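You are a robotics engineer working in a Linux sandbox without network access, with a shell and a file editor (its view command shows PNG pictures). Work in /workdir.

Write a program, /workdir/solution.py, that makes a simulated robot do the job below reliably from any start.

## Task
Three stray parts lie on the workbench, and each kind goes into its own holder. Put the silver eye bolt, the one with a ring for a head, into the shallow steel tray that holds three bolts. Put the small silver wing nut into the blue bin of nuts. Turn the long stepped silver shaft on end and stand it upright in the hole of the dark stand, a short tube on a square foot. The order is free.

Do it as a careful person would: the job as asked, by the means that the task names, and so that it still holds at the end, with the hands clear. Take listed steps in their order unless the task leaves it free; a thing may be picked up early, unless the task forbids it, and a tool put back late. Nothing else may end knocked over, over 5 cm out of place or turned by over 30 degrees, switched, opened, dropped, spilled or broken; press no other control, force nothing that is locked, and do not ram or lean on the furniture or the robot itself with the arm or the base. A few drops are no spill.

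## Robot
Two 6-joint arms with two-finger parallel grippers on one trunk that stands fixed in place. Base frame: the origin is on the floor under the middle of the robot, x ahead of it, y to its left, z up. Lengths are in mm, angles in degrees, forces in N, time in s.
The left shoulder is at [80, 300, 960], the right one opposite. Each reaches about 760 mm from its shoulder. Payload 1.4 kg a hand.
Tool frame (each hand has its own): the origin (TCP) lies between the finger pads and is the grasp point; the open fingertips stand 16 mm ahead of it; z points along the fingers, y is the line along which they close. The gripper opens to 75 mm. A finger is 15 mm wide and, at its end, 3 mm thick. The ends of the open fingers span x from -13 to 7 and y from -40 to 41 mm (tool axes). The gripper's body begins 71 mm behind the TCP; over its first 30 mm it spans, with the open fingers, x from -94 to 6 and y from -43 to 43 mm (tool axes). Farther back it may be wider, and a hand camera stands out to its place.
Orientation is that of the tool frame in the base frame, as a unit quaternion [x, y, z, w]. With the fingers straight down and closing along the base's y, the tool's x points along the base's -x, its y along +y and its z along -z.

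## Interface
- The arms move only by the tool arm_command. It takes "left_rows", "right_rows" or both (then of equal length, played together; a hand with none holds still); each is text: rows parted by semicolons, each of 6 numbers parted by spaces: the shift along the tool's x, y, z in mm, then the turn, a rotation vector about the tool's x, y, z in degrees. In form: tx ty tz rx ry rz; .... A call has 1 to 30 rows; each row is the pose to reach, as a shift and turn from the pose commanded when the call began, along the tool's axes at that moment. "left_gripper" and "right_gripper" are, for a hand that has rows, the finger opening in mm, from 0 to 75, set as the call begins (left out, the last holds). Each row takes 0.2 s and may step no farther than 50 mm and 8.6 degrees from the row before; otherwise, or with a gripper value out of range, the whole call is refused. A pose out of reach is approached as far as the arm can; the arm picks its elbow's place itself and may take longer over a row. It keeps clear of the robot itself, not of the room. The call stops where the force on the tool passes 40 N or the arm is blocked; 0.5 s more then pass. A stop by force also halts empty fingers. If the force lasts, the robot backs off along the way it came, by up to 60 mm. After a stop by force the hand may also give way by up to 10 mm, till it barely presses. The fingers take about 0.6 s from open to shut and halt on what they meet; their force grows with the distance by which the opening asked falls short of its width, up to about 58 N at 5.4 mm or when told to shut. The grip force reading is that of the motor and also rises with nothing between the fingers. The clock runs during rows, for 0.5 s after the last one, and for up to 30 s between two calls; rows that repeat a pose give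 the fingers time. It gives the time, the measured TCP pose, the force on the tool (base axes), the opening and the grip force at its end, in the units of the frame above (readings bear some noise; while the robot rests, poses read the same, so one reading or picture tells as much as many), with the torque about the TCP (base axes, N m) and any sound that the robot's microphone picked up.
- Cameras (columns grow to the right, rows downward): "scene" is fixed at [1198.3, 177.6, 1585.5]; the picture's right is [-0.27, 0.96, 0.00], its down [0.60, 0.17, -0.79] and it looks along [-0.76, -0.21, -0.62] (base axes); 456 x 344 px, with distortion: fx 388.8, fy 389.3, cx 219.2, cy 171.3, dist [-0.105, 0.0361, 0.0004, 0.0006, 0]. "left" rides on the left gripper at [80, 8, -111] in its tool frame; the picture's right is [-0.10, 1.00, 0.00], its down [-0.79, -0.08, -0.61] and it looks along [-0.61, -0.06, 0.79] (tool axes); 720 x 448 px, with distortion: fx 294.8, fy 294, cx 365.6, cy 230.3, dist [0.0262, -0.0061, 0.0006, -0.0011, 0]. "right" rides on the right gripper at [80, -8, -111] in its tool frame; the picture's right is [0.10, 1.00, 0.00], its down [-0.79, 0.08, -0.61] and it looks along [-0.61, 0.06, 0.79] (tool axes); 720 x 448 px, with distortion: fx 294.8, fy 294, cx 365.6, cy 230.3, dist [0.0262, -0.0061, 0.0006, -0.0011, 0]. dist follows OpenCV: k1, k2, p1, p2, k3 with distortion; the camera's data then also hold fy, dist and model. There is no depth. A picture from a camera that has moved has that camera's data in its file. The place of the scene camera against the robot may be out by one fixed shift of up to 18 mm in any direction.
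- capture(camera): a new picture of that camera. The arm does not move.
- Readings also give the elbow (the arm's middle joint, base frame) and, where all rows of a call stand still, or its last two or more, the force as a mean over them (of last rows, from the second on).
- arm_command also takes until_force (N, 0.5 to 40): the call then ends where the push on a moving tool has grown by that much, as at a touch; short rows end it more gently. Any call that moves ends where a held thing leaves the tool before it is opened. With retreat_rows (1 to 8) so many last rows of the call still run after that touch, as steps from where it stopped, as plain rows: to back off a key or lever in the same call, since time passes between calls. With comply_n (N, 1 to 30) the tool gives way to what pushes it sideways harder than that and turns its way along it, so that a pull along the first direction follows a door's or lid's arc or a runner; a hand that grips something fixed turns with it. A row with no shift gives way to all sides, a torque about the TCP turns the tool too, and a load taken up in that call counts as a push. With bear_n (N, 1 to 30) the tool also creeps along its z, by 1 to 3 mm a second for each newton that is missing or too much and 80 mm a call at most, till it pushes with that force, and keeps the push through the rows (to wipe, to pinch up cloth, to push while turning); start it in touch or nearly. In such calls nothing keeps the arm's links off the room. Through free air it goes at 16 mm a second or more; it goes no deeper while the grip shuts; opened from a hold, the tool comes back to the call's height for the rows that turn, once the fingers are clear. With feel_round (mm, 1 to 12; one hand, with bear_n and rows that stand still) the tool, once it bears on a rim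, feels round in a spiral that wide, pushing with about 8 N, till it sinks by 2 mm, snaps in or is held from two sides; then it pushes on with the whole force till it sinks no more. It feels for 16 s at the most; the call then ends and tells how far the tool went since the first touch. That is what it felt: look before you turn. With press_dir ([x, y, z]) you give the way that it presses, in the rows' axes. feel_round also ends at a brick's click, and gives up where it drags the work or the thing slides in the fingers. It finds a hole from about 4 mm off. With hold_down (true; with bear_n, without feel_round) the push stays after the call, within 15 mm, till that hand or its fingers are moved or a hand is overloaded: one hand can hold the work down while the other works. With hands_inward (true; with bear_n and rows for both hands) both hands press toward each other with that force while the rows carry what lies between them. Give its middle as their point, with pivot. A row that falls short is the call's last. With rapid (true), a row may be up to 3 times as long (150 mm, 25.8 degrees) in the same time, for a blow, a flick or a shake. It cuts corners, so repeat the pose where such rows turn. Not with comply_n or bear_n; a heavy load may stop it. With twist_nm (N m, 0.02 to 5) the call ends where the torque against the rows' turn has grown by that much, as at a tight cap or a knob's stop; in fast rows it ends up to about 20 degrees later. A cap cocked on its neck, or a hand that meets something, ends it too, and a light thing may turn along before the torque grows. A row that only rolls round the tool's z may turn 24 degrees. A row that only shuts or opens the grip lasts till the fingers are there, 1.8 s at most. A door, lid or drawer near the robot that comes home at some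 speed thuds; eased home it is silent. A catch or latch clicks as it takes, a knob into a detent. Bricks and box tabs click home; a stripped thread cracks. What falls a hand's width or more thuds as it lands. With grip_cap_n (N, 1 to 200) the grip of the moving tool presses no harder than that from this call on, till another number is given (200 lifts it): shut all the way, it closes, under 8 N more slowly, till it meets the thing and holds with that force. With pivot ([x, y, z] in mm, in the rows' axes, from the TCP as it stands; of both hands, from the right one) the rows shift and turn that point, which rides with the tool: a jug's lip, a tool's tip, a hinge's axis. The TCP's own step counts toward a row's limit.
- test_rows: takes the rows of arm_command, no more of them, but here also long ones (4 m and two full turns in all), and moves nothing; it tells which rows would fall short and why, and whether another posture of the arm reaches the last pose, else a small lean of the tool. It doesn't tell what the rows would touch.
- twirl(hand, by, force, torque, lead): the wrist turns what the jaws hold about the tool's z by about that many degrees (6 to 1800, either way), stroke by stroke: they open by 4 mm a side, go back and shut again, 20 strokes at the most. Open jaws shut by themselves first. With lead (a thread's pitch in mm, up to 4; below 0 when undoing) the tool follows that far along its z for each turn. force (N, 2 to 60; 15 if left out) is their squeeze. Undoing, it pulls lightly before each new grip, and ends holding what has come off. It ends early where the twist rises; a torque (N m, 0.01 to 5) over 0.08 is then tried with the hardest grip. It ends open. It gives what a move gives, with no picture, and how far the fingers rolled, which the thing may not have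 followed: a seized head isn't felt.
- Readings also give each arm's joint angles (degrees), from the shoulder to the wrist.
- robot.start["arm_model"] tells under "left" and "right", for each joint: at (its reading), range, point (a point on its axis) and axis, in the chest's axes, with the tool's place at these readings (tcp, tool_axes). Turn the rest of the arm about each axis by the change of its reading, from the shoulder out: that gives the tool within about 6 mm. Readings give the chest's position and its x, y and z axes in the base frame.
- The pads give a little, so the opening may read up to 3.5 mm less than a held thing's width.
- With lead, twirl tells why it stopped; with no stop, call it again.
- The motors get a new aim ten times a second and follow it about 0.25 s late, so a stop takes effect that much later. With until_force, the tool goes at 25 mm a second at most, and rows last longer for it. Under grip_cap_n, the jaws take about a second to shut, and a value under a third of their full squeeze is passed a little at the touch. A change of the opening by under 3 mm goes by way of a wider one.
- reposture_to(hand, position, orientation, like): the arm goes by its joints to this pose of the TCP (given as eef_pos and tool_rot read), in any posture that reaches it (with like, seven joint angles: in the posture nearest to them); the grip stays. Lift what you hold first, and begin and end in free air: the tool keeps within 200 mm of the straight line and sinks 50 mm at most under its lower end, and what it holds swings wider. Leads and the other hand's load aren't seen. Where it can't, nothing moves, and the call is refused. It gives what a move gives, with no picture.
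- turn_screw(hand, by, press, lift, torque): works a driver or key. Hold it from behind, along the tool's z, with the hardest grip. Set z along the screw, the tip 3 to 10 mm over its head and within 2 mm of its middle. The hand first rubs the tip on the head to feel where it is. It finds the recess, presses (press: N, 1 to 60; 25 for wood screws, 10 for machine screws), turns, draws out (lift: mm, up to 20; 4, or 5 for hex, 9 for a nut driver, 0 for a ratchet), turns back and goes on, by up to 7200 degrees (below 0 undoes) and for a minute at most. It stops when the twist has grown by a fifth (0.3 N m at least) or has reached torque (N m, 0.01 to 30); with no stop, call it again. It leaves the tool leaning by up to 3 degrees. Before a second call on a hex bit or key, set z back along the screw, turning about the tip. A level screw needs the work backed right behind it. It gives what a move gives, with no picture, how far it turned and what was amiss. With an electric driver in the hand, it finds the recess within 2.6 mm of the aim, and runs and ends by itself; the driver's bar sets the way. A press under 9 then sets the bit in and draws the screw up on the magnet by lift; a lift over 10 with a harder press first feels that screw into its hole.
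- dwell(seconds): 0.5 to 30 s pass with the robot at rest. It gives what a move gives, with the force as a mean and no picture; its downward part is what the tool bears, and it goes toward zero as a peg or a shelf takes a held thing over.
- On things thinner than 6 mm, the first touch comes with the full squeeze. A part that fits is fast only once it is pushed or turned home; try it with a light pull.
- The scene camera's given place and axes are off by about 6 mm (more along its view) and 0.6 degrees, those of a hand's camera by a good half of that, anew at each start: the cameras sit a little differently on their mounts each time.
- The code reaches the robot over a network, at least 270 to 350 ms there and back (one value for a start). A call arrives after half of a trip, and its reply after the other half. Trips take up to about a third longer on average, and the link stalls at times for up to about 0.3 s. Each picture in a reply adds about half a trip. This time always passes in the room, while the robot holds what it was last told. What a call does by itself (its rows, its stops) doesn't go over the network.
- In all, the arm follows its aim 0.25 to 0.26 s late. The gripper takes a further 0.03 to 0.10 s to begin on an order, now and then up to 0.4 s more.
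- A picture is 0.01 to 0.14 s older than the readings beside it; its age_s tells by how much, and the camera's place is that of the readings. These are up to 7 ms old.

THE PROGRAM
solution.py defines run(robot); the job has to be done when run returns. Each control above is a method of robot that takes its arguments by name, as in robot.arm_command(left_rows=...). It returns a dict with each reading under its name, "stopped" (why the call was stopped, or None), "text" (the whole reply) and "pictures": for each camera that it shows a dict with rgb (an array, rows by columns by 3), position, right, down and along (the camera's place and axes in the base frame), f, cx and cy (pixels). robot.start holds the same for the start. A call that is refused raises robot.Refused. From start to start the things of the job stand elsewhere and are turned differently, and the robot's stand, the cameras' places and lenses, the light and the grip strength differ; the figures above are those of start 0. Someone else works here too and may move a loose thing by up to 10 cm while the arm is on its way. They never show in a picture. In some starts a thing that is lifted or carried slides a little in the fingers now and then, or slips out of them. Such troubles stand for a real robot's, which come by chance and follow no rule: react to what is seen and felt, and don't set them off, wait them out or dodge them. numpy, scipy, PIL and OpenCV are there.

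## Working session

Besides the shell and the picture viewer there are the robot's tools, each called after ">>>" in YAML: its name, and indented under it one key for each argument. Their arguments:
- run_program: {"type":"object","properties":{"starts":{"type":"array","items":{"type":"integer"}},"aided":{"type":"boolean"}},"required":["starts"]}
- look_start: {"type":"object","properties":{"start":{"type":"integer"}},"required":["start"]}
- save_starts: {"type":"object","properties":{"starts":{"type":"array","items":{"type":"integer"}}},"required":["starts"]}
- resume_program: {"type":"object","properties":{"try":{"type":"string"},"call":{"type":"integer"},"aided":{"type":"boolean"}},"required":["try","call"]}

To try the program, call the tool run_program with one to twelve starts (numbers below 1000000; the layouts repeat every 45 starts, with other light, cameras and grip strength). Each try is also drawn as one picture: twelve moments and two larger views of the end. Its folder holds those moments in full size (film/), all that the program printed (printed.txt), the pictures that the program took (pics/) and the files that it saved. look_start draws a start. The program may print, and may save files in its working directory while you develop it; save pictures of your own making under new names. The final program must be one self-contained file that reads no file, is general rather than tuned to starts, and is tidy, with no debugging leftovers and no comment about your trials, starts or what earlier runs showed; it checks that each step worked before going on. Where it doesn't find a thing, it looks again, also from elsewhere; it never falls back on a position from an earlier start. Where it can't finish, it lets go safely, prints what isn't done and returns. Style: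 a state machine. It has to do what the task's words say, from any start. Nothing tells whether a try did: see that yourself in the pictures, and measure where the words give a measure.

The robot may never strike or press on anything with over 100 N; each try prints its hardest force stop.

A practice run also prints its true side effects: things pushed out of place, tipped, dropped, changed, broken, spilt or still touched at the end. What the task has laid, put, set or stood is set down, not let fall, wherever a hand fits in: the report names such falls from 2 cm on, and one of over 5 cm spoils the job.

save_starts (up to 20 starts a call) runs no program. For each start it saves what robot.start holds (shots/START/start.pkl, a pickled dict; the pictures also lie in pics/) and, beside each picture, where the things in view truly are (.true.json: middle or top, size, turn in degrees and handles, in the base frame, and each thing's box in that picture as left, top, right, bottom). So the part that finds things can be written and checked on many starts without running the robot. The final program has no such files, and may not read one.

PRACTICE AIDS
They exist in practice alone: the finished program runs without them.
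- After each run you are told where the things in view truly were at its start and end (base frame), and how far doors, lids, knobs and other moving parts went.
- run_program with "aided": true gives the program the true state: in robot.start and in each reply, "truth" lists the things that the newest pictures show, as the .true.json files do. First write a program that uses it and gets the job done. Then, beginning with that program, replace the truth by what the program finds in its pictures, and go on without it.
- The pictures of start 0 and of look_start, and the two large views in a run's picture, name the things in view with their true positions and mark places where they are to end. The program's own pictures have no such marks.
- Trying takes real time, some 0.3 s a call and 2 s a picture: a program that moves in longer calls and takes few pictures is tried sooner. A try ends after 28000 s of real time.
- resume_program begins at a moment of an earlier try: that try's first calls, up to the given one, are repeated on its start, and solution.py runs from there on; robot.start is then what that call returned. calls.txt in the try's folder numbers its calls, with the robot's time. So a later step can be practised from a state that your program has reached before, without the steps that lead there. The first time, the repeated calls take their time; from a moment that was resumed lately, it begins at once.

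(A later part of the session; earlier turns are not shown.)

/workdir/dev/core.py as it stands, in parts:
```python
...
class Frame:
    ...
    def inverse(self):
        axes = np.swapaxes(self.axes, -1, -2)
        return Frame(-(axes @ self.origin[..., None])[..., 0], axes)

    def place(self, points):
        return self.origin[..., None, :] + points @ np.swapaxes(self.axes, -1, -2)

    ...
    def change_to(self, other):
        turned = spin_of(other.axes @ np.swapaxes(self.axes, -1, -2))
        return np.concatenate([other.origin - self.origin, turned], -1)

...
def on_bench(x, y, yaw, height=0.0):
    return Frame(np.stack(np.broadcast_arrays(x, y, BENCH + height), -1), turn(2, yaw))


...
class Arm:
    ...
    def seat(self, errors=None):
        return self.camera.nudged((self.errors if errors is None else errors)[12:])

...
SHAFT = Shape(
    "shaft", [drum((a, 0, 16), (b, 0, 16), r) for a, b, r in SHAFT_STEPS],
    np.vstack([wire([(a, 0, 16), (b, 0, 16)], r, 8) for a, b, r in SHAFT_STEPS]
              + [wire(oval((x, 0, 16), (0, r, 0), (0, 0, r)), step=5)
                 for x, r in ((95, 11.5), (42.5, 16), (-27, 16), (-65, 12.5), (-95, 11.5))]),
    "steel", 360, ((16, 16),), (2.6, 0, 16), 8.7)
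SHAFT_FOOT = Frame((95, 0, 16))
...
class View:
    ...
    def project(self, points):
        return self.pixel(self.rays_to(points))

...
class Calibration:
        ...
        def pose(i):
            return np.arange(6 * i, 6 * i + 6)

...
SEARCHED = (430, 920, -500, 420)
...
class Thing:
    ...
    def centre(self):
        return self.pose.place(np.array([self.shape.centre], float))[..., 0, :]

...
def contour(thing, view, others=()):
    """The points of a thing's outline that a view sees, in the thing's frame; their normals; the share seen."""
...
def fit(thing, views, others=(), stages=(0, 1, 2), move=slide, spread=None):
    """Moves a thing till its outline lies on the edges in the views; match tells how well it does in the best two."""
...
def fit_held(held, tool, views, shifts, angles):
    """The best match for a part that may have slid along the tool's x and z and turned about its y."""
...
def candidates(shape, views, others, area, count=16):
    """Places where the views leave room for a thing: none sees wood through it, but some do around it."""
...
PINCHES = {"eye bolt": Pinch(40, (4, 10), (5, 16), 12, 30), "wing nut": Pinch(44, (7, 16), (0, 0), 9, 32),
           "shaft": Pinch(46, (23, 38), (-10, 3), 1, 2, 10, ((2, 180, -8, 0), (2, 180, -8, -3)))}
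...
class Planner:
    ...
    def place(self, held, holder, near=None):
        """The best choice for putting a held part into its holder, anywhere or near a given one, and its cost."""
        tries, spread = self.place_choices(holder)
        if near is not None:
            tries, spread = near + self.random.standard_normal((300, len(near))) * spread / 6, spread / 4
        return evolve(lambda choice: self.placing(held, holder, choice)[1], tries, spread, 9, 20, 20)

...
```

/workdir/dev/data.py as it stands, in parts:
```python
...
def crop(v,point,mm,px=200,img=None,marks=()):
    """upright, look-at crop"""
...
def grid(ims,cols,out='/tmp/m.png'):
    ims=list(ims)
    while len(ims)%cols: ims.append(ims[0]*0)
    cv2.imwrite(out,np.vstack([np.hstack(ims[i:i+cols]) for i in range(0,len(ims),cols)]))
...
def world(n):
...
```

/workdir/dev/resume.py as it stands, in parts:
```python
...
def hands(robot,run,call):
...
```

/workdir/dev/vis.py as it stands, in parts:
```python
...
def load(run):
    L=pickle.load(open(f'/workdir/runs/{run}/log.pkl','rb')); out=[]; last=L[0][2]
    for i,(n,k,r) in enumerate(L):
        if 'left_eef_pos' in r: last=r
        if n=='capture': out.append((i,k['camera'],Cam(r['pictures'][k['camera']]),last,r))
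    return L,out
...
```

```bash
cd /workdir && W=200 dev/lg 014_start19 | sed -n '/STATE plan/,$p' | head -42; W=200 dev/lg 014_start32 | sed -n '/search/,$p' | head -12;  for s in 0 1; do W=200 dev/lg 014_start$s | sed -n '/STATE raise/,$p' | grep -v '^#[0-9]* p \|STATE\|confirm'; done
```

```text
> STATE plan shaft
> job left None inf
> shift left [69.1 -0.6 9.8 2.8 -104.7 -136.2 68.7] 37.33
> STATE approach shaft
#22 l n 17 {'g': 75.0} cpu 37.1 pos [529.9, 170.6, 940.4] w 75.2 0.0
#23 capture left
> STATE grasp shaft
#24 l n 2 {'g': 42.0} cpu 1.7 pos [530.4, 169.7, 940.8] w 42.0 0.1
#25 l n 5 pos [530.5, 167.9, 915.0] w 42.0 0.1
#26 l n 3 pos [529.7, 167.3, 894.7] w 42.0 0.0
#27 l n 2 pos [529.5, 164.6, 894.4] w 42.0 0.1
> near [0.2 0.9 -0.8 -0.1 0.4 0. ]
#28 l n 5 pos [529.2, 163.9, 877.3] w 42.0 0.6
> touch 2 -1.42 [0.8 0.5 -0.5 -0.1 0.1 0.1]
#29 l n 5 {'g': 0.0} pos [528.0, 163.6, 876.8] w 25.0 53.8 |tray 621 250 874 y0 t0 |shaft 529 230 876 y1 t90
> width 25.00
> STATE drag shaft
#30 l n 2 pos [528.4, 164.4, 877.4] w 25.0 54.1 |shaft 529 230 876 y-1 t90
#31 l n 30 pos [502.0, 106.4, 879.6] w 24.9 54.5 |shaft 453 152 875 y14 t92
#32 l n 13 pos [494.0, 76.4, 878.9] w 24.9 54.0 |shaft 433 102 864 y2 t100
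> drag [-3.2 -5.4 0.3 -0.8 0.8 0.2]
#33 l n 2 pos [491.6, 72.5, 879.2] w 24.9 53.9 |shaft 431 98 862 y-1 t102
> drag [-0.8 -1.5 0. -0.9 0.8 0.1]
#34 l n 2 pos [492.8, 74.0, 879.3] w 24.9 53.4 |shaft 431 98 861 y-2 t102
> STATE let_lie shaft
#35 l n 5 {'g': 28.9} pos [490.9, 74.0, 878.5] w 28.9 0.2 heard: thud |shaft 431 -41 17 y24 t90
#36 l n 5 {'g': 42.0} pos [491.9, 75.8, 879.2] w 41.9 0.1
#37 l n 9 pos [486.4, 75.7, 943.4] w 42.0 0.1
#38 capture left
> lies <428.6 106.3 876 y-10 m0.04 v1>
#39 capture scene cpu 1.5
> peek left [521.2 152.9 1012.3] 1.75
#40 l n 19 {'g': 75.0} pos [516.8, 153.9, 1006.5] w 75.2 0.0
#41 capture left
> peek left [334.9 49.8 990.4] 3.43
#42 l n 30 {'g': 75.0} cpu 2.6 pos [334.3, 53.8, 988.8] w 75.2 0.2
#43 capture left
> search shaft <597.9 -153.7 876 y-148 m0.26 v4>
> STATE plan shaft
> job left None inf
> shift left None inf
> STATE choose shaft
> search bin <578.1 -154.7 860 y-69 m0.48 v7>
> search stand <810.2 55.8 860 y21 m0.43 v7>
> search tray <632.7 190.8 860 y-2 m0.45 v8>
> search shaft <593.3 -63.7 876 y23 m0.30 v5>
> search eye bolt <521.7 53.0 864 y-1 m0.42 v4>
> search wing nut <515.3 -6.5 867 y11 m0.31 v4>
> STATE choose None
> STATE plan shaft
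> job left None inf
> shift left None inf
> STATE choose shaft
> STATE finish shaft
#53 capture left |shaft 514 150 924 y-15 t90
#54 l n 6 pos [574.0, 134.8, 938.0] w 31.8 57.4 |shaft 571 136 940 y-12 t85
#90 capture left
> peek right [670.3 16.6 1030.4] 3.78
#91 r n 23 {'g': 75.0} pos [662.5, 18.1, 1053.7] w 75.0 0.1 |shaft 723 105 1015 y-25 t0
#92 capture right |shaft 723 105 1015 y-25 t1
#93 capture right cpu 2.7
#94 capture scene cpu 2.0 |shaft 723 105 1014 y-25 t1
> hanging 0.30 [-1.9 2.9 -6. 1.1 0.5 -0. ] foot [-2.7 5.4 58.8] [-0.2 0.8]
> over [-1. -0.1 -1. 0. 0. -0.1]
#101 capture right
#102 capture scene cpu 1.8
> hanging 0.30 [-0.3 -1. 0.7 -0.1 -0. -0. ] foot [0.9 -1.1 57.7] [0.1 -0.1]
> over [-0.8 0.3 -1.1 0.1 0.2 -0.2]
#105 capture right |shaft 726 99 1013 y-25 t0
#106 capture scene cpu 2.0
> hanging 0.31 [-0.1 -0.5 0.3 -0.2 0.1 0. ] foot [0.9 -1.3 57.4] [0.1 -0.3]
> over [-0.2 0.4 0.1 0.3 -0. -0.2]
#109 capture right
#110 capture scene cpu 2.0 |shaft 726 100 1011 y-25 t0
> hanging 0.31 [0.1 -0.4 0. -0.1 -0. -0. ] foot [0.3 -1.4 55.9] [0. -0.4]
> over [-0.3 0. 1.8 0.2 -0. -0.2]
> enter [0.6 0.4 -13.1 0.4 1. -0.1]
> tremble [-2.9 -0.1 -12.7 0.5 2.6 0.4]
#130 capture right |shaft 726 102 1017 y-26 t1
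#131 capture scene cpu 2.4 |shaft 726 102 1018 y-26 t1
> hanging 0.29 [0.5 1.1 1.5 0.6 -0.1 -0. ] foot [-1.2 2.2 61.3] [-0.8 0.6]
> over [-0. 0.4 -4.3 0. 0.6 0.2]
#139 capture right
#140 capture scene cpu 2.4 |shaft 725 101 1014 y-26 t1
> hanging 0.31 [-0.2 1.1 -1.7 -0.3 -0. 0. ] foot [0.7 0. 58.5] [0.6 -0.4]
> enter [0.6 -0.2 -14.8 0.5 1.4 0.2]
> tremble [0. 0. 3.1 0.3 0.2 -0.2]
> down [-0. -0.1 -14.2 0.4 1.1 -0.3]
#159 l n 6 pos [733.2, 100.5, 952.3] w 31.8 58.0 |shaft 724 101 963 y-25 t0
> borne [2.1 -0.4 0.8 -0.1 -0.4 -0.3]
#160 l n 2 pos [733.2, 100.6, 952.5] w 31.8 57.9
#161 l n 5 {'g': 35.8} pos [733.4, 100.7, 952.7] w 35.8 0.2 |shaft 724 100 963 y-25 t0
#162 l n 5 {'g': 75.0} pos [733.5, 100.7, 952.8] w 74.8 0.1
#163 l n 7 pos [679.5, 124.0, 951.3] w 74.8 0.0 |tray 621 251 874 y0 t0
#164 capture right
#165 capture scene cpu 2.8
> standing 0.26 [-1. 0.8 -0.7 0. 0.1 -0. ]
#166 l n 20 {'g': 75.0} pos [376.0, 334.6, 1072.8] w 74.8 0.0
#167 r n 23 {'g': 75.0} pos [386.4, -324.3, 1080.8] w 75.0 0.1
#51 capture left
#52 l n 14 pos [596.4, 225.6, 984.4] w 32.0 50.0 |shaft 594 223 972 y-22 t72
#76 capture left
> peek right [717.7 -37.7 1036.1] 3.79
#77 r n 26 {'g': 75.0} pos [722.7, -50.5, 1039.4] w 74.9 0.0 |shaft 745 45 1009 y-57 t1
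#78 capture right
#79 capture right cpu 2.3
#80 capture scene cpu 1.9 |shaft 745 45 1008 y-57 t1
> hanging 0.26 [1.6 2. -8.6 0.8 0.2 0. ] foot [2.1 2.9 53.1] [-0.4 0.9]
> over [0.9 -0.2 -2.4 -0.2 -0.5 -0.1]
#87 capture right
#88 capture scene cpu 2.3 |shaft 741 43 1015 y-57 t1
> hanging 0.26 [0.3 0.1 -0.1 -0.7 0.1 -0. ] foot [-2. -0.3 58.2] [-0.7 -0.5]
> over [-0.4 0.1 4.2 0.1 0.2 0.1]
#95 capture right
#96 capture scene cpu 2.1
> hanging 0.27 [-0.1 -0.5 1. 0.5 -0.2 -0. ] foot [0.9 0.2 52.7] [0.3 0.4]
> enter [0.1 0.3 -0.4 -0.2 0.5 -0. ]
> down [1. 0. -12.6 0. 1.5 0.1]
#109 l n 7 pos [732.8, 45.7, 975.6] w 32.0 50.5 |shaft 740 44 963 y-57 t0
> borne [3. 0.1 1.5 -0.5 -0.2 -0.1]
#110 l n 2 pos [732.8, 45.9, 975.6] w 32.0 50.1
#111 l n 5 {'g': 36.0} pos [732.8, 45.8, 975.6] w 35.9 0.1
#112 l n 5 {'g': 75.0} pos [732.8, 45.8, 975.7] w 74.8 0.1
#113 l n 7 pos [681.2, 68.9, 975.1] w 74.8 0.1
#114 capture right
#115 capture scene cpu 2.6
> standing 0.22 [-1.5 1.8 -1. -0.8 0.1 -0. ]
#116 l n 19 {'g': 75.0} pos [386.3, 323.1, 1083.0] w 74.8 0.1
#117 r n 26 {'g': 75.0} pos [383.0, -334.3, 1079.2] w 74.9 0.0
```

```bash
cd /workdir && cat >> dev/data.py <<'E'
def ck(run,pat='*_choose',idx=0):
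    import core
    f=sorted(glob.glob(f'/workdir/runs/{run}/ck/{pat}.pkl'))[idx]; d=dict(vars(core)); d.update({'P:'+k:v for k,v in PINCHES.items()}); d['PROXY']=None
    class U(pickle.Unpickler):
        def persistent_load(s,k): return np.load(k)['arr_0'] if k.startswith('/') else d[k]
    return U(open(f,'rb')).load()[0]
def sh(a): return 'None' if a is None else f"<{a.centre[0]:.1f} {a.centre[1]:.1f} y{a.pose.yaw:.0f} m{a.match:.2f} v{len(a.views)}>"
E
dev/py - <<'E'
from data import *
J=ck('014_start32'); W=J.world; V=W.views[:9]; O=[W.things[k] for k in ('bin','stand','tray')]
for c in candidates(SHAFT,V,O,SEARCHED):
    f=fit(c,V,(),(0,1)); print(sh(c),sh(f),sh(fit(f,V,O,(1,2))))
s=Thing(SHAFT,on_bench(541,174,-92)); s=fit(s,V,O); print(sh(s),[round(fit(s,[v],O,(2,)).match,2) for v in s.views])
grid([crop(v,s.centre,260,300,marks=[(s.pose.place(contour(s,v,O)[0]),(0,0,255))]) for v in s.views],4)
E
```

```text
<544.0 172.4 y-90 m0.60 v0> <540.6 169.7 y-93 m0.24 v6> <540.2 169.9 y-93 m0.24 v6>
<544.0 177.6 y90 m0.59 v0> <543.6 176.1 y89 m0.15 v6> <543.2 175.8 y89 m0.18 v5>
<544.0 201.6 y90 m0.53 v0> <541.9 195.0 y87 m0.12 v6> <541.5 195.0 y87 m0.12 v6>
<544.0 196.4 y-90 m0.53 v0> <544.0 205.3 y-91 m0.10 v6> <544.1 205.6 y-91 m0.10 v6>
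<541.0 148.4 y-90 m0.50 v0> <540.5 169.5 y-93 m0.24 v6> <540.1 169.9 y-93 m0.24 v6>
<541.0 153.6 y90 m0.50 v0> <539.0 159.0 y89 m0.15 v5> <538.2 158.1 y88 m0.16 v5>
<541.0 225.6 y90 m0.50 v0> <543.1 229.5 y91 m0.13 v6> <544.2 229.6 y90 m0.14 v6>
<541.0 220.4 y-90 m0.48 v0> <544.5 224.8 y-90 m0.12 v6> <544.7 224.8 y-91 m0.14 v6>
<541.0 124.4 y-90 m0.46 v0> <542.8 132.0 y-92 m0.10 v6> <542.1 132.7 y-93 m0.11 v6>
<559.6 -69.1 y-156 m0.45 v0> <567.1 -74.1 y-157 m0.13 v6> <566.7 -74.0 y-157 m0.26 v6>
<564.4 -66.9 y24 m0.45 v0> <572.2 -71.9 y23 m0.11 v6> <572.1 -71.9 y23 m0.25 v6>
<541.0 129.6 y90 m0.45 v0> <543.6 139.3 y88 m0.10 v7> <542.9 139.1 y88 m0.11 v7>
<541.0 244.4 y-90 m0.44 v0> <542.6 239.2 y-88 m0.11 v6> <542.6 239.0 y-88 m0.11 v6>
<541.0 249.6 y90 m0.44 v0> <543.1 229.4 y91 m0.13 v6> <544.3 229.7 y90 m0.14 v6>
<535.5 -77.8 y-162 m0.42 v0> <537.3 -85.3 y-161 m0.15 v6> <540.0 -81.9 y-165 m0.17 v4>
<588.4 -57.9 y24 m0.42 v0> <591.4 -64.2 y23 m0.15 v6> <593.3 -63.7 y23 m0.30 v5>
<540.2 170.0 y-93 m0.24 v6> [0.3, 0.28, 0.25, 0.25, -0.01, 0.17]
```

View /tmp/m.png

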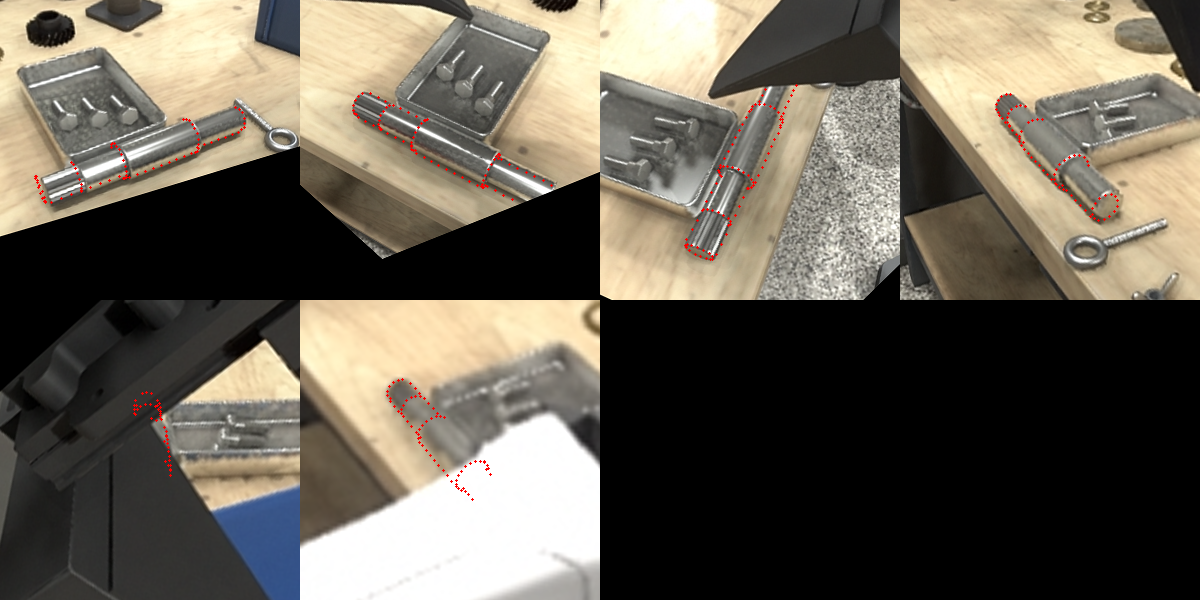

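```bash
cd /workdir && dev/py - <<'E'
from data import *
ims=[]
for run in ('014_start0','014_start1'):
    J=ck(run,'*_align'); h=J.hands[0]; V=[v for v in J.world.views if v.arm is h.arm][-2:]
    for v in V:
        tool=v.camera@h.arm.seat().inverse(); t=time.time()
        s=fit_held(h.held,tool,[v],(-16,0,16),np.arange(-40,41,10)); 
        print(sh(s),h.held.pose.change_to(tool.inverse()@s.pose),(tool.inverse()@s.pose@SHAFT_FOOT).origin,(h.held.pose@SHAFT_FOOT).origin,contour(s,v)[2],time.time()-t)
        im=v.rgb[...,::-1].copy()
        for p in v.project(s.pose.place(contour(s,v)[0])): cv2.circle(im,tuple(int(x) for x in p),1,(0,0,255),-1)
        ims.append(im[:400,100:620])
    K=ck(run,'*_insert'); print('  side views say',(K.hands[0].held.pose@SHAFT_FOOT).origin)
grid(ims,2)
E
```

```text
<520.2 143.9 y-91 m0.28 v1> [-6.4  0.   7.4  0.  -6.   0. ] [85.3  0.  29.8] [91.7 -0.  12.4] 0.8725490196078431 0.30386972427368164
<734.1 89.2 y-29 m0.28 v1> [-4.9  0.   5.5 -0.  -3.5 -0. ] [86.9  0.  23.8] [91.7 -0.  12.4] 0.8529411764705882 0.3019373416900635
  side views say [96.8  0.6  9.4]
<512.7 268.1 y-97 m0.30 v1> [ 1.  -0.   2.7 -0.  -1.3  0. ] [94.6  0.  23.1] [93.7  0.  18.2] 0.8235294117647058 0.28735804557800293
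<747.9 46.9 y-27 m0.29 v1> [-2.9  0.   5.2 -0.  -7.7  0. ] [89.8  0.  36.2] [93.7  0.  18.2] 0.8411214953271028 0.2973637580871582
  side views say [101.2   3.   19.8]
```

View /tmp/m.png

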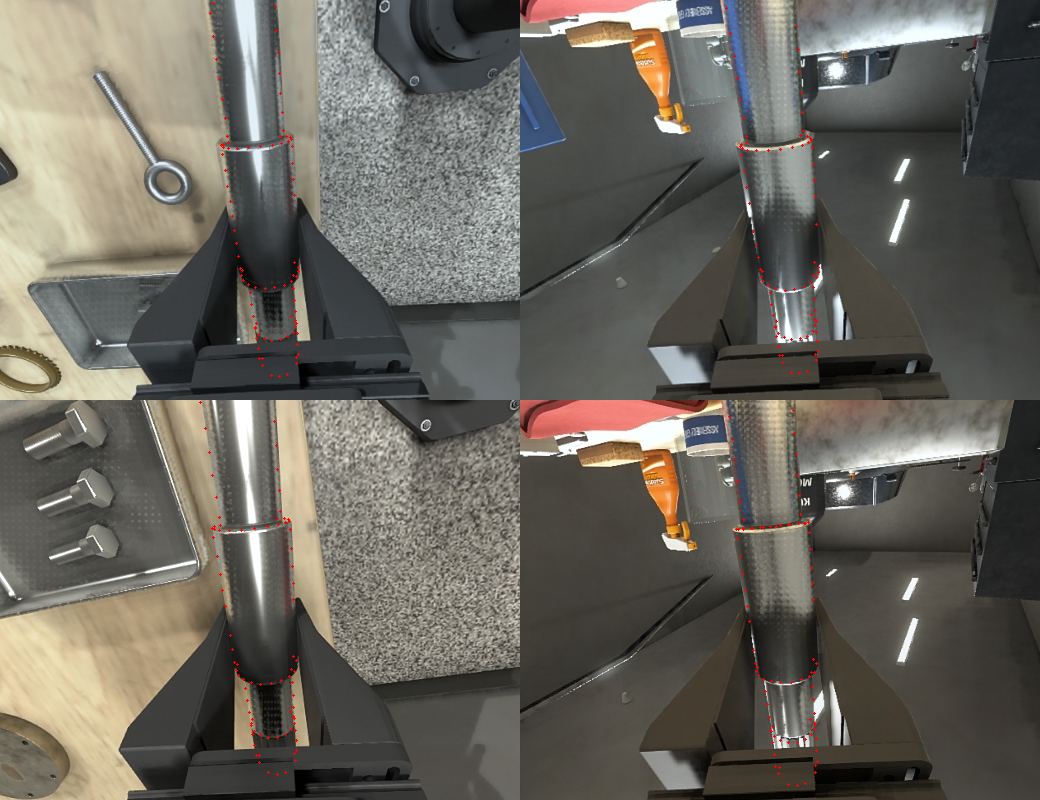

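```bash
cd /workdir && wc -l src/*.py && cat dev/config.py && cat src/00_head.py src/10_geometry.py src/20_arm.py src/25_shapes.py
```

```text
   21 src/00_head.py
   87 src/10_geometry.py
  123 src/20_arm.py
  149 src/25_shapes.py
  250 src/30_views.py
  240 src/40_things.py
  259 src/50_plan.py
  130 src/60_motion.py
   75 src/65_world.py
  388 src/70_job.py
 1722 total
ORDER=['shaft']
"""Puts an eye bolt into its tray, a wing nut into its bin and a shaft into its stand.

Every picture is registered on the grain of the bench top. That gives the true place of its
camera and, picture by picture, calibrates the arms. Things are found by fitting their shapes to
the pictures, moves are planned against those shapes, and a state machine (class Job) leads each
part from the search to the final check. Lengths are in mm and angles in degrees.
"""
import copy
import itertools
from dataclasses import dataclass, replace
from functools import cached_property, lru_cache

import cv2
import numpy as np
from scipy.optimize import least_squares
from scipy.spatial.transform import Rotation

BENCH = 860.0
AREA = (440, 900, -480, 480)
UP = np.array([0.0, 0.0, 1.0])
SIDES = ("left", "right")
# ---------------------------------------------------------------- geometry

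def turn(axis, degrees):
    """Rotation matrices about coordinate axis 0, 1 or 2."""
    angle = np.radians(np.asarray(degrees, float))
    matrix = np.zeros(angle.shape + (3, 3))
    i, j = (axis + 1) % 3, (axis + 2) % 3
    matrix[..., axis, axis] = 1
    matrix[..., i, i] = matrix[..., j, j] = np.cos(angle)
    matrix[..., j, i] = np.sin(angle)
    matrix[..., i, j] = -np.sin(angle)
    return matrix


def spin(vector):
    return Rotation.from_rotvec(vector, degrees=True).as_matrix()


def spin_of(matrix):
    return Rotation.from_matrix(matrix).as_rotvec(degrees=True)


def length(vectors):
    return np.linalg.norm(vectors, axis=-1)


def table(*columns):
    """All combinations of the given values, one array for each column."""
    return [grid.ravel().astype(float) for grid in np.meshgrid(*columns, indexing="ij")]


def blur(image, sigma):
    return cv2.GaussianBlur(image, (0, 0), sigma)


class Frame:
    """One rigid placement, or an array of them."""

    def __init__(self, origin=(0, 0, 0), axes=np.eye(3)):
        origin, axes = np.asarray(origin, float), np.asarray(axes, float)
        shape = np.broadcast_shapes(origin.shape[:-1], axes.shape[:-2])
        self.origin = np.broadcast_to(origin, shape + (3,))
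        self.axes = np.broadcast_to(axes, shape + (3, 3))

    def __matmul__(self, other):
        return Frame(self.origin + (self.axes @ other.origin[..., None])[..., 0], self.axes @ other.axes)

    def __getitem__(self, index):
        return Frame(self.origin[index], self.axes[index])

    def inverse(self):
        axes = np.swapaxes(self.axes, -1, -2)
        return Frame(-(axes @ self.origin[..., None])[..., 0], axes)

    def place(self, points):
        return self.origin[..., None, :] + points @ np.swapaxes(self.axes, -1, -2)

    def shifted(self, shift):
        return Frame(self.origin + shift, self.axes)

    def nudged(self, change):
        """Shifted by change[:3] and turned about its own origin by change[3:], in base axes."""
        return Frame(self.origin + change[..., :3], spin(change[..., 3:]) @ self.axes)

    def change_to(self, other):
        turned = spin_of(other.axes @ np.swapaxes(self.axes, -1, -2))
        return np.concatenate([other.origin - self.origin, turned], -1)

    @property
    def yaw(self):
        return np.degrees(np.arctan2(self.axes[..., 1, 0], self.axes[..., 0, 0]))


def on_bench(x, y, yaw, height=0.0):
    return Frame(np.stack(np.broadcast_arrays(x, y, BENCH + height), -1), turn(2, yaw))


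def evolve(cost, tries, spread, rounds, keep=12, brood=25):
    """Minimises cost by varying the best of the tries less and less; gives the best and its cost."""
    random = np.random.default_rng(len(tries))
    costs = cost(tries)
    for shrink in 0.65 ** np.arange(rounds):
        best = np.argsort(costs)[:keep]
        young = np.repeat(tries[best], brood, 0)
        young = young + random.standard_normal(young.shape) * spread * shrink * random.uniform(0.2, 1.2, (len(young), 1))
        tries, costs = np.vstack([tries[best], young]), np.r_[costs[best], cost(young)]
    return tries[costs.argmin()], costs.min()
# ---------------------------------------------------------------- arm model

OPEN = 75.0
FINGER_DEPTHS = (1.5, 7, 14, 23, 34, 46, 60, 72)


def hand_balls():
    """The hand as balls in the tool's frame: x, y, z, radius, and the share of the opening in y."""
    balls = []
    for depth in FINGER_DEPTHS:
        radius = 1.5 + depth / 8
        back = np.interp(depth, (0, 66, 76), (-8, -62, -94)) + radius
        for x in np.linspace(5.5 - radius, back, 2 + int((-radius - back) / max(9, 2 * radius))):
            balls += [(x, side * radius, 16 - depth, radius, side / 2) for side in (1, -1)]
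    balls += [(1, side * (depth / 4 - 2), 16 - depth, 5, side / 2) for depth in range(36, 77, 8) for side in (1, -1)]
    balls += [(x, y, -86, 16, 0) for x in (-83, -57, -31, -5) for y in (-31, 0, 31)]
    balls += [(-44, 0, z, 31, 0) for z in (-118, -145, -175)]
    balls += [(x, 0, -121, 7, 0) for x in range(0, 75, 12)]
    return np.array(balls)


class Arm:
    """Kinematics of one arm and the errors between its readings and its true pose.

    Joint vectors hold azimuth, shoulder, elbow, wrist pitch, wrist side and roll. The errors are
    six joint offsets, three sags under gravity, a shift of the base and the camera's seat.
    """

    USUAL = np.r_[np.zeros(6), 0.7, 0.3, 0.25, np.zeros(9)]
    SPREAD = np.r_[0.4, 0.5, 0.5, 2, 2, 2, 0.25, 0.2, 0.15, 2, 2, 2, 3.5, 3.5, 3.5, 0.3, 0.3, 0.3]
    HAND = hand_balls()

    def __init__(self, start, side):
        model = start["arm_model"][side]
        chest = np.array(start["chest position"])
        point = np.array(model["point"]) + chest
        tool = Frame(model["tcp"] + chest, spin(spin_of(np.array(model["tool_axes"]).T)))
        roll_axis = np.array(model["axis"][6])
        wrist = point[6] + roll_axis * ((point[5] - point[6]) @ roll_axis)
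        self.side = side
        self.base = np.array([point[0, 0], point[0, 1], point[1, 2]])
        self.offset = length(point[1] - self.base)
        self.links = length([point[3] - point[1], point[4] - point[3], wrist - point[4]])
        self.hand = tool.axes.T @ (tool.origin - wrist)
        used = [0, 1, 3, 4, 5, 6]
        self.limits = np.array(model["range"])[used]
        self.limits[1:5] += (self.joints(tool) - np.array(model["at"])[used])[1:5, None]
        self.limits[2, 0] = 0
        self.camera = self.read(start).inverse() @ camera_frame(start["pictures"][side])
        self.errors = self.USUAL.copy()
        self.fingertips = None

    def read(self, reply):
        return Frame(reply[self.side + "_eef_pos"], Rotation.from_quat(reply[self.side + "_tool_rot"]).as_matrix())

    def chain(self, q):
        """Elbow, pitch joint and wrist as points, and the axes of the wrist's first link."""
        lean = np.cumsum(q[..., 1:4], -1)
        out = self.offset + np.cumsum(np.sin(np.radians(lean)) * self.links, -1)
        up = np.cumsum(np.cos(np.radians(lean)) * self.links, -1)
        azimuth = np.radians(q[..., :1])
        points = self.base + np.stack([out * np.cos(azimuth), out * np.sin(azimuth), up], -1)
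        return points, turn(2, q[..., 0]) @ turn(1, lean[..., 2])

    def tool(self, q):
        points, axes = self.chain(q)
        return Frame(points[..., 2, :], axes @ turn(0, q[..., 4]) @ turn(2, q[..., 5])) @ Frame(self.hand)

    def joints(self, tool):
        """Inverse of tool(); out of reach, the elbow comes out negative."""
        wrist = tool.origin - tool.axes @ self.hand - self.base
        azimuth = np.arctan2(wrist[..., 1], wrist[..., 0])
        local = turn(2, -np.degrees(azimuth)) @ tool.axes
        lean = np.arctan2(local[..., 0, 2], local[..., 2, 2]) % (2 * np.pi)
        side = -np.arcsin(np.clip(local[..., 1, 2], -1, 1))
        roll = np.arctan2(local[..., 1, 0], local[..., 1, 1])
        upper, fore, last = self.links
        out = length(wrist[..., :2]) - self.offset - last * np.sin(lean)
        up = wrist[..., 2] - last * np.cos(lean)
        cosine = (out ** 2 + up ** 2 - upper ** 2 - fore ** 2) / (2 * upper * fore)
        elbow = np.arccos(np.clip(cosine, -1, 1)) - np.sqrt(2 * np.maximum(cosine - 1, 0))
        shoulder = np.arctan2(out, up) - np.arctan2(fore * np.sin(elbow), upper + fore * np.cos(elbow))
        return np.degrees(np.stack([azimuth, shoulder, elbow, lean - shoulder - elbow, side, roll], -1))

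    @staticmethod
    def bend(q, errors):
        lever = np.sin(np.radians(np.cumsum(q[..., 1:4], -1)))
        moment = lever @ np.array([[0.6, 0, 0], [0.5, 1, 0], [0.15, 0.3, 1]])
        bend = np.zeros(np.shape(q)) + errors[:6]
        bend[..., 1:4] += moment * errors[6:9]
        return bend

    def true_tool(self, q, errors=None):
        errors = self.errors if errors is None else errors
        return self.tool(q + self.bend(q, errors)).shifted(errors[9:12])

    def true_joints(self, tool):
        """The joint readings at which the tool truly has that pose."""
        q = self.joints(tool.shifted(-self.errors[9:12]))
        return q - self.bend(q, self.errors)

    def seat(self, errors=None):
        return self.camera.nudged((self.errors if errors is None else errors)[12:])

    def slack(self, q):
        """Degrees to the nearest joint limit; the elbow counts a third, as it gives little reach."""
        room = np.minimum(q - self.limits[:, 0], self.limits[:, 1] - q)
        room[..., 2] /= 3
        return room.min(-1)

    def balls(self, tool, opening, held=None):
        """The hand, its camera, the arm and what it holds at these true poses, as middles and radii of balls."""
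        q = self.joints(tool)
        joints, axes = self.chain(q)
        hand = self.HAND[:, :3] + np.outer(self.HAND[:, 4], (0, opening, 0))
        camera = self.camera.origin + (7, 0, -9)
        motors = Frame(joints[..., 2, :], axes).place(np.array([(-68.0, 0, -4), (-45, 0, -50), (0, 0, -74)]))
        share = np.linspace(0, 1, 7)[:, None]
        shoulder = np.broadcast_to(self.base, joints[..., :1, :].shape)
        links = [joints[..., :1, :] * (1 - share) + end * share for end in (joints[..., 1:2, :], shoulder)]
        load, load_radii = (np.zeros((0, 3)), []) if held is None else held.balls
        middles = np.concatenate([tool.place(np.vstack([hand, camera, load])), motors, *links], -2)
        return middles, np.r_[self.HAND[:, 3], 17, load_radii, 38, 30, 40, np.full(14, 38)]
# ---------------------------------------------------------------- shapes

def block(low, high):
    """A box between two corners, as a solid: its frame, half sizes and corner radius."""
    return Frame(np.add(low, high) / 2), np.subtract(high, low) / 2, 0.0


def drum(start, end, radius):
    """A cylinder whose axis lies in the plane y = 0, as a solid."""
    along = np.subtract(end, start)
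    frame = Frame(np.add(start, end) / 2, turn(1, np.degrees(np.arctan2(along[0], along[2]))))
    return frame, np.array([radius, radius, length(along) / 2]), radius


def wire(corners, radius=0.0, step=6.0):
    """Outline points along a line through the corners: place, direction and radius of each."""
    corners = np.asarray(corners, float)
    run = np.r_[0, np.cumsum(length(np.diff(corners, axis=0)))]
    stops = np.linspace(0, run[-1], max(2, round(run[-1] / step)) + 1)
    points = np.stack([np.interp(stops, run, column) for column in corners.T], -1)
    along = np.diff(points, axis=0)
    rows = np.c_[points[:-1] + along / 2, along / length(along)[:, None], np.full(len(along), radius)]
    return np.vstack([rows, rows * (1, 1, 1, -1, -1, -1, 1)]) if radius else rows


def oval(middle, first, second):
    angle = np.linspace(0, 2 * np.pi, 49)[:, None]
    return middle + np.cos(angle) * first + np.sin(angle) * second


def level_ring(x, z, radius):
    return oval((x, 0, z), (radius, 0, 0), (0, radius, 0))


def rectangle(x, y, z):
    return [(x, y, z), (-x, y, z), (-x, -y, z), (x, -y, z), (x, y, z)]


def open_box(x, y, height, wall, front):
    return [block((-x, -y, 0), (x, y, wall)), block((-x, -y, 0), (x, wall - y, front)),
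            block((-x, y - wall, 0), (x, y, height)), block((-x, -y, 0), (wall - x, y, height)),
            block((x - wall, -y, 0), (x, y, height))]


@dataclass(eq=False)
class Shape:
    """A thing in its own frame, whose origin lies on the bench when the thing rests there.

    Each of the levels pairs a height above the bench with the cross-section that shows there.
    """
    name: str
    solids: list
    outline: np.ndarray
    colour: str
    period: int
    levels: tuple
    centre: tuple = (0, 0, 0)
    weight: float = 0.0
    least_match: float = 0.2

    @cached_property
    def reach(self):
        return length(self.outline[:, :3]).max() + self.outline[:, 6].max()

    @property
    def floor(self):
        """Half length, half width and height of a box's floor."""
        return self.solids[0][1] * (1, 1, 2)

    @cached_property
    def balls(self):
        rows = np.unique(self.outline[:, [0, 1, 2, 6]], axis=0)
        return rows[np.linspace(0, len(rows) - 1, min(len(rows), 36)).astype(int)]

    def distance(self, points):
        """Signed distance of points, given in the shape's frame, from its solids."""
        nearest = np.inf
        for frame, half, radius in self.solids:
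            beyond = abs((points - frame.origin) @ frame.axes) - half
            a, b, c = beyond[..., 0] + radius, beyond[..., 1] + radius, beyond[..., 2]
            flat = np.hypot(np.maximum(a, 0), np.maximum(b, 0)) + np.minimum(np.maximum(a, b), 0) - radius
            gap = np.hypot(np.maximum(flat, 0), np.maximum(c, 0)) + np.minimum(np.maximum(flat, c), 0)
            nearest = np.minimum(nearest, gap)
        return nearest

    def hides(self, points, eye):
        """Whether the solids stand between each point and the eye, all in the shape's frame."""
        hidden = np.zeros(points.shape[:-1], bool)
        for frame, half, radius in self.solids:
            inner = half - np.minimum(half / 2, 1) - (0.2 * radius, 0.2 * radius, 0)
            start, ray = (points - frame.origin) @ frame.axes, (eye - points) @ frame.axes + 1e-9
            enter, leave = (-np.sign(ray) * inner - start) / ray, (np.sign(ray) * inner - start) / ray
            hidden |= np.maximum(enter.max(-1), 0) < np.minimum(leave.min(-1), 1)
        return hidden

    def toppled(self, frame):
        """The same thing at rest in another way."""
        outline = np.c_[frame.place(self.outline[:, :3]), self.outline[:, 3:6] @ frame.axes.T, self.outline[:, 6]]
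        solids = [(frame @ own, half, radius) for own, half, radius in self.solids]
        return Shape(self.name, solids, outline, self.colour, 360, self.levels, frame.place(np.array([self.centre]))[0])


SHAFT_STEPS = ((95, 42.5, 12.5), (42.5, -27, 16), (-27, -95, 12.5))
SHAFT = Shape(
    "shaft", [drum((a, 0, 16), (b, 0, 16), r) for a, b, r in SHAFT_STEPS],
    np.vstack([wire([(a, 0, 16), (b, 0, 16)], r, 8) for a, b, r in SHAFT_STEPS]
              + [wire(oval((x, 0, 16), (0, r, 0), (0, 0, r)), step=5)
                 for x, r in ((95, 11.5), (42.5, 16), (-27, 16), (-65, 12.5), (-95, 11.5))]),
    "steel", 360, ((16, 16),), (2.6, 0, 16), 8.7)
SHAFT_FOOT = Frame((95, 0, 16))
BOLT = Shape(
    "eye bolt", [drum((-26.3, 0, 0), (-26.3, 0, 8), 16.2), drum((-12, 0, 4), (42.5, 0, 4), 4)],
    np.vstack([wire(level_ring(-26.3, 4, 12.6), 3.7, 4), wire([(-9, 0, 4), (42.5, 0, 4)], 4.1, 4),
               wire(oval((42.5, 0, 4), (0, 3.5, 0), (0, 0, 3.5)), step=2)]),
    "steel", 360, ((4, 4),), (-7.5, 0, 4))
NUT = Shape(
    "wing nut", [drum((0, 0, 0), (0, 0, 10), 6.5)] + [drum((5 * s, 0, 6), (17.5 * s, 0, 18), 2.5) for s in (1, -1)],
    np.vstack([wire([(0, 0, 1), (0, 0, 8)], 7, 2), wire(level_ring(0, 0, 6.7), step=2), wire(level_ring(0, 9.2, 3.8), step=2)]
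              + [wire(oval((12 * s, 0, 12), (5.5 * s, 0, 5.5), (-3 * s, 0, 3.1))[np.r_[32:49, :17]], step=2) for s in (1, -1)]),
    "steel", 180, ((5, 5),), (0, 0, 7))
TOPPLED_NUT = NUT.toppled(Frame((0, 7, 7), turn(0, 100)))
TRAY = Shape(
    "tray", open_box(75, 50, 28, 2, 28),
    np.vstack([wire(rectangle(73, 49, 28), step=8), wire(rectangle(70, 47, 2), step=8)]),
    "steel", 180, ((28, 1),))
BIN = Shape(
    "bin", open_box(74, 116, 125, 4, 68),
    np.vstack([wire([(71, 115, 0), (-71, 115, 0), (-71, -113, 0), (71, -113, 0), (71, 115, 0)], step=14),
               wire([(-73, -115, 68), (73, -115, 68)], step=8),
               wire([(-71, -113, 0), (-73, -113, 125), (-73, 116, 125), (73, 116, 125), (73, -113, 125), (71, -113, 0)], step=10)]
              + [wire([(71 * s, 115, 0), (73 * s, 116, 125)], step=10) for s in (1, -1)]),
    "blue", 360, ((2, 2),))
STAND = Shape(
    "stand", [block((-40, -40, 0), (40, 40, 8)), drum((0, 0, 0), (0, 0, 48), 24)],
    np.vstack([wire(rectangle(39, 39, z)) for z in (0, 7)] + [wire([(0, 0, 8), (0, 0, 47.5)], 23.5, 4)]
              + [wire(level_ring(0, 47.5, r), step=4) for r in (23.5, 13.8)]),
    "dark", 90, ((4, 4), (40, 40)))
FLANGE_BOLT = Shape(
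    "bolt", [drum((-19.5, 0, 10), (-13, 0, 9), 9.5), drum((-13, 0, 9), (20, 0, 5), 5)],
    np.vstack([wire([(-19.5, 0, 10), (-13, 0, 9)], 8.7, 2), wire([(-11, 0, 9), (20, 0, 5)], 4.7, 6),
               wire([(-4, 0, 11.5), (20, 0, 8.5)], step=3)]
              + [wire(oval((x, 0, z), (0, r, 0), (r / 7, 0, r)), step=3)
                 for x, z, r in ((-19.5, 10, 8.5), (-13, 9, 8.7), (20, 5, 4.5))]),
    "steel", 360, ((7, 7),), (0, 0, 8), least_match=0.1)
HEX_NUT = Shape(
    "nut", [drum((0, 0, 0), (0, 0, 8), 9.5)],
    np.vstack([wire(level_ring(0, z, r), step=3) for z, r in ((0, 9), (8, 8.7), (8, 4.7))]),
    "steel", 1, ((4, 4),), (0, 0, 4))
CONTENTS = {TRAY: (FLANGE_BOLT, 3), BIN: (HEX_NUT, 10)}
```

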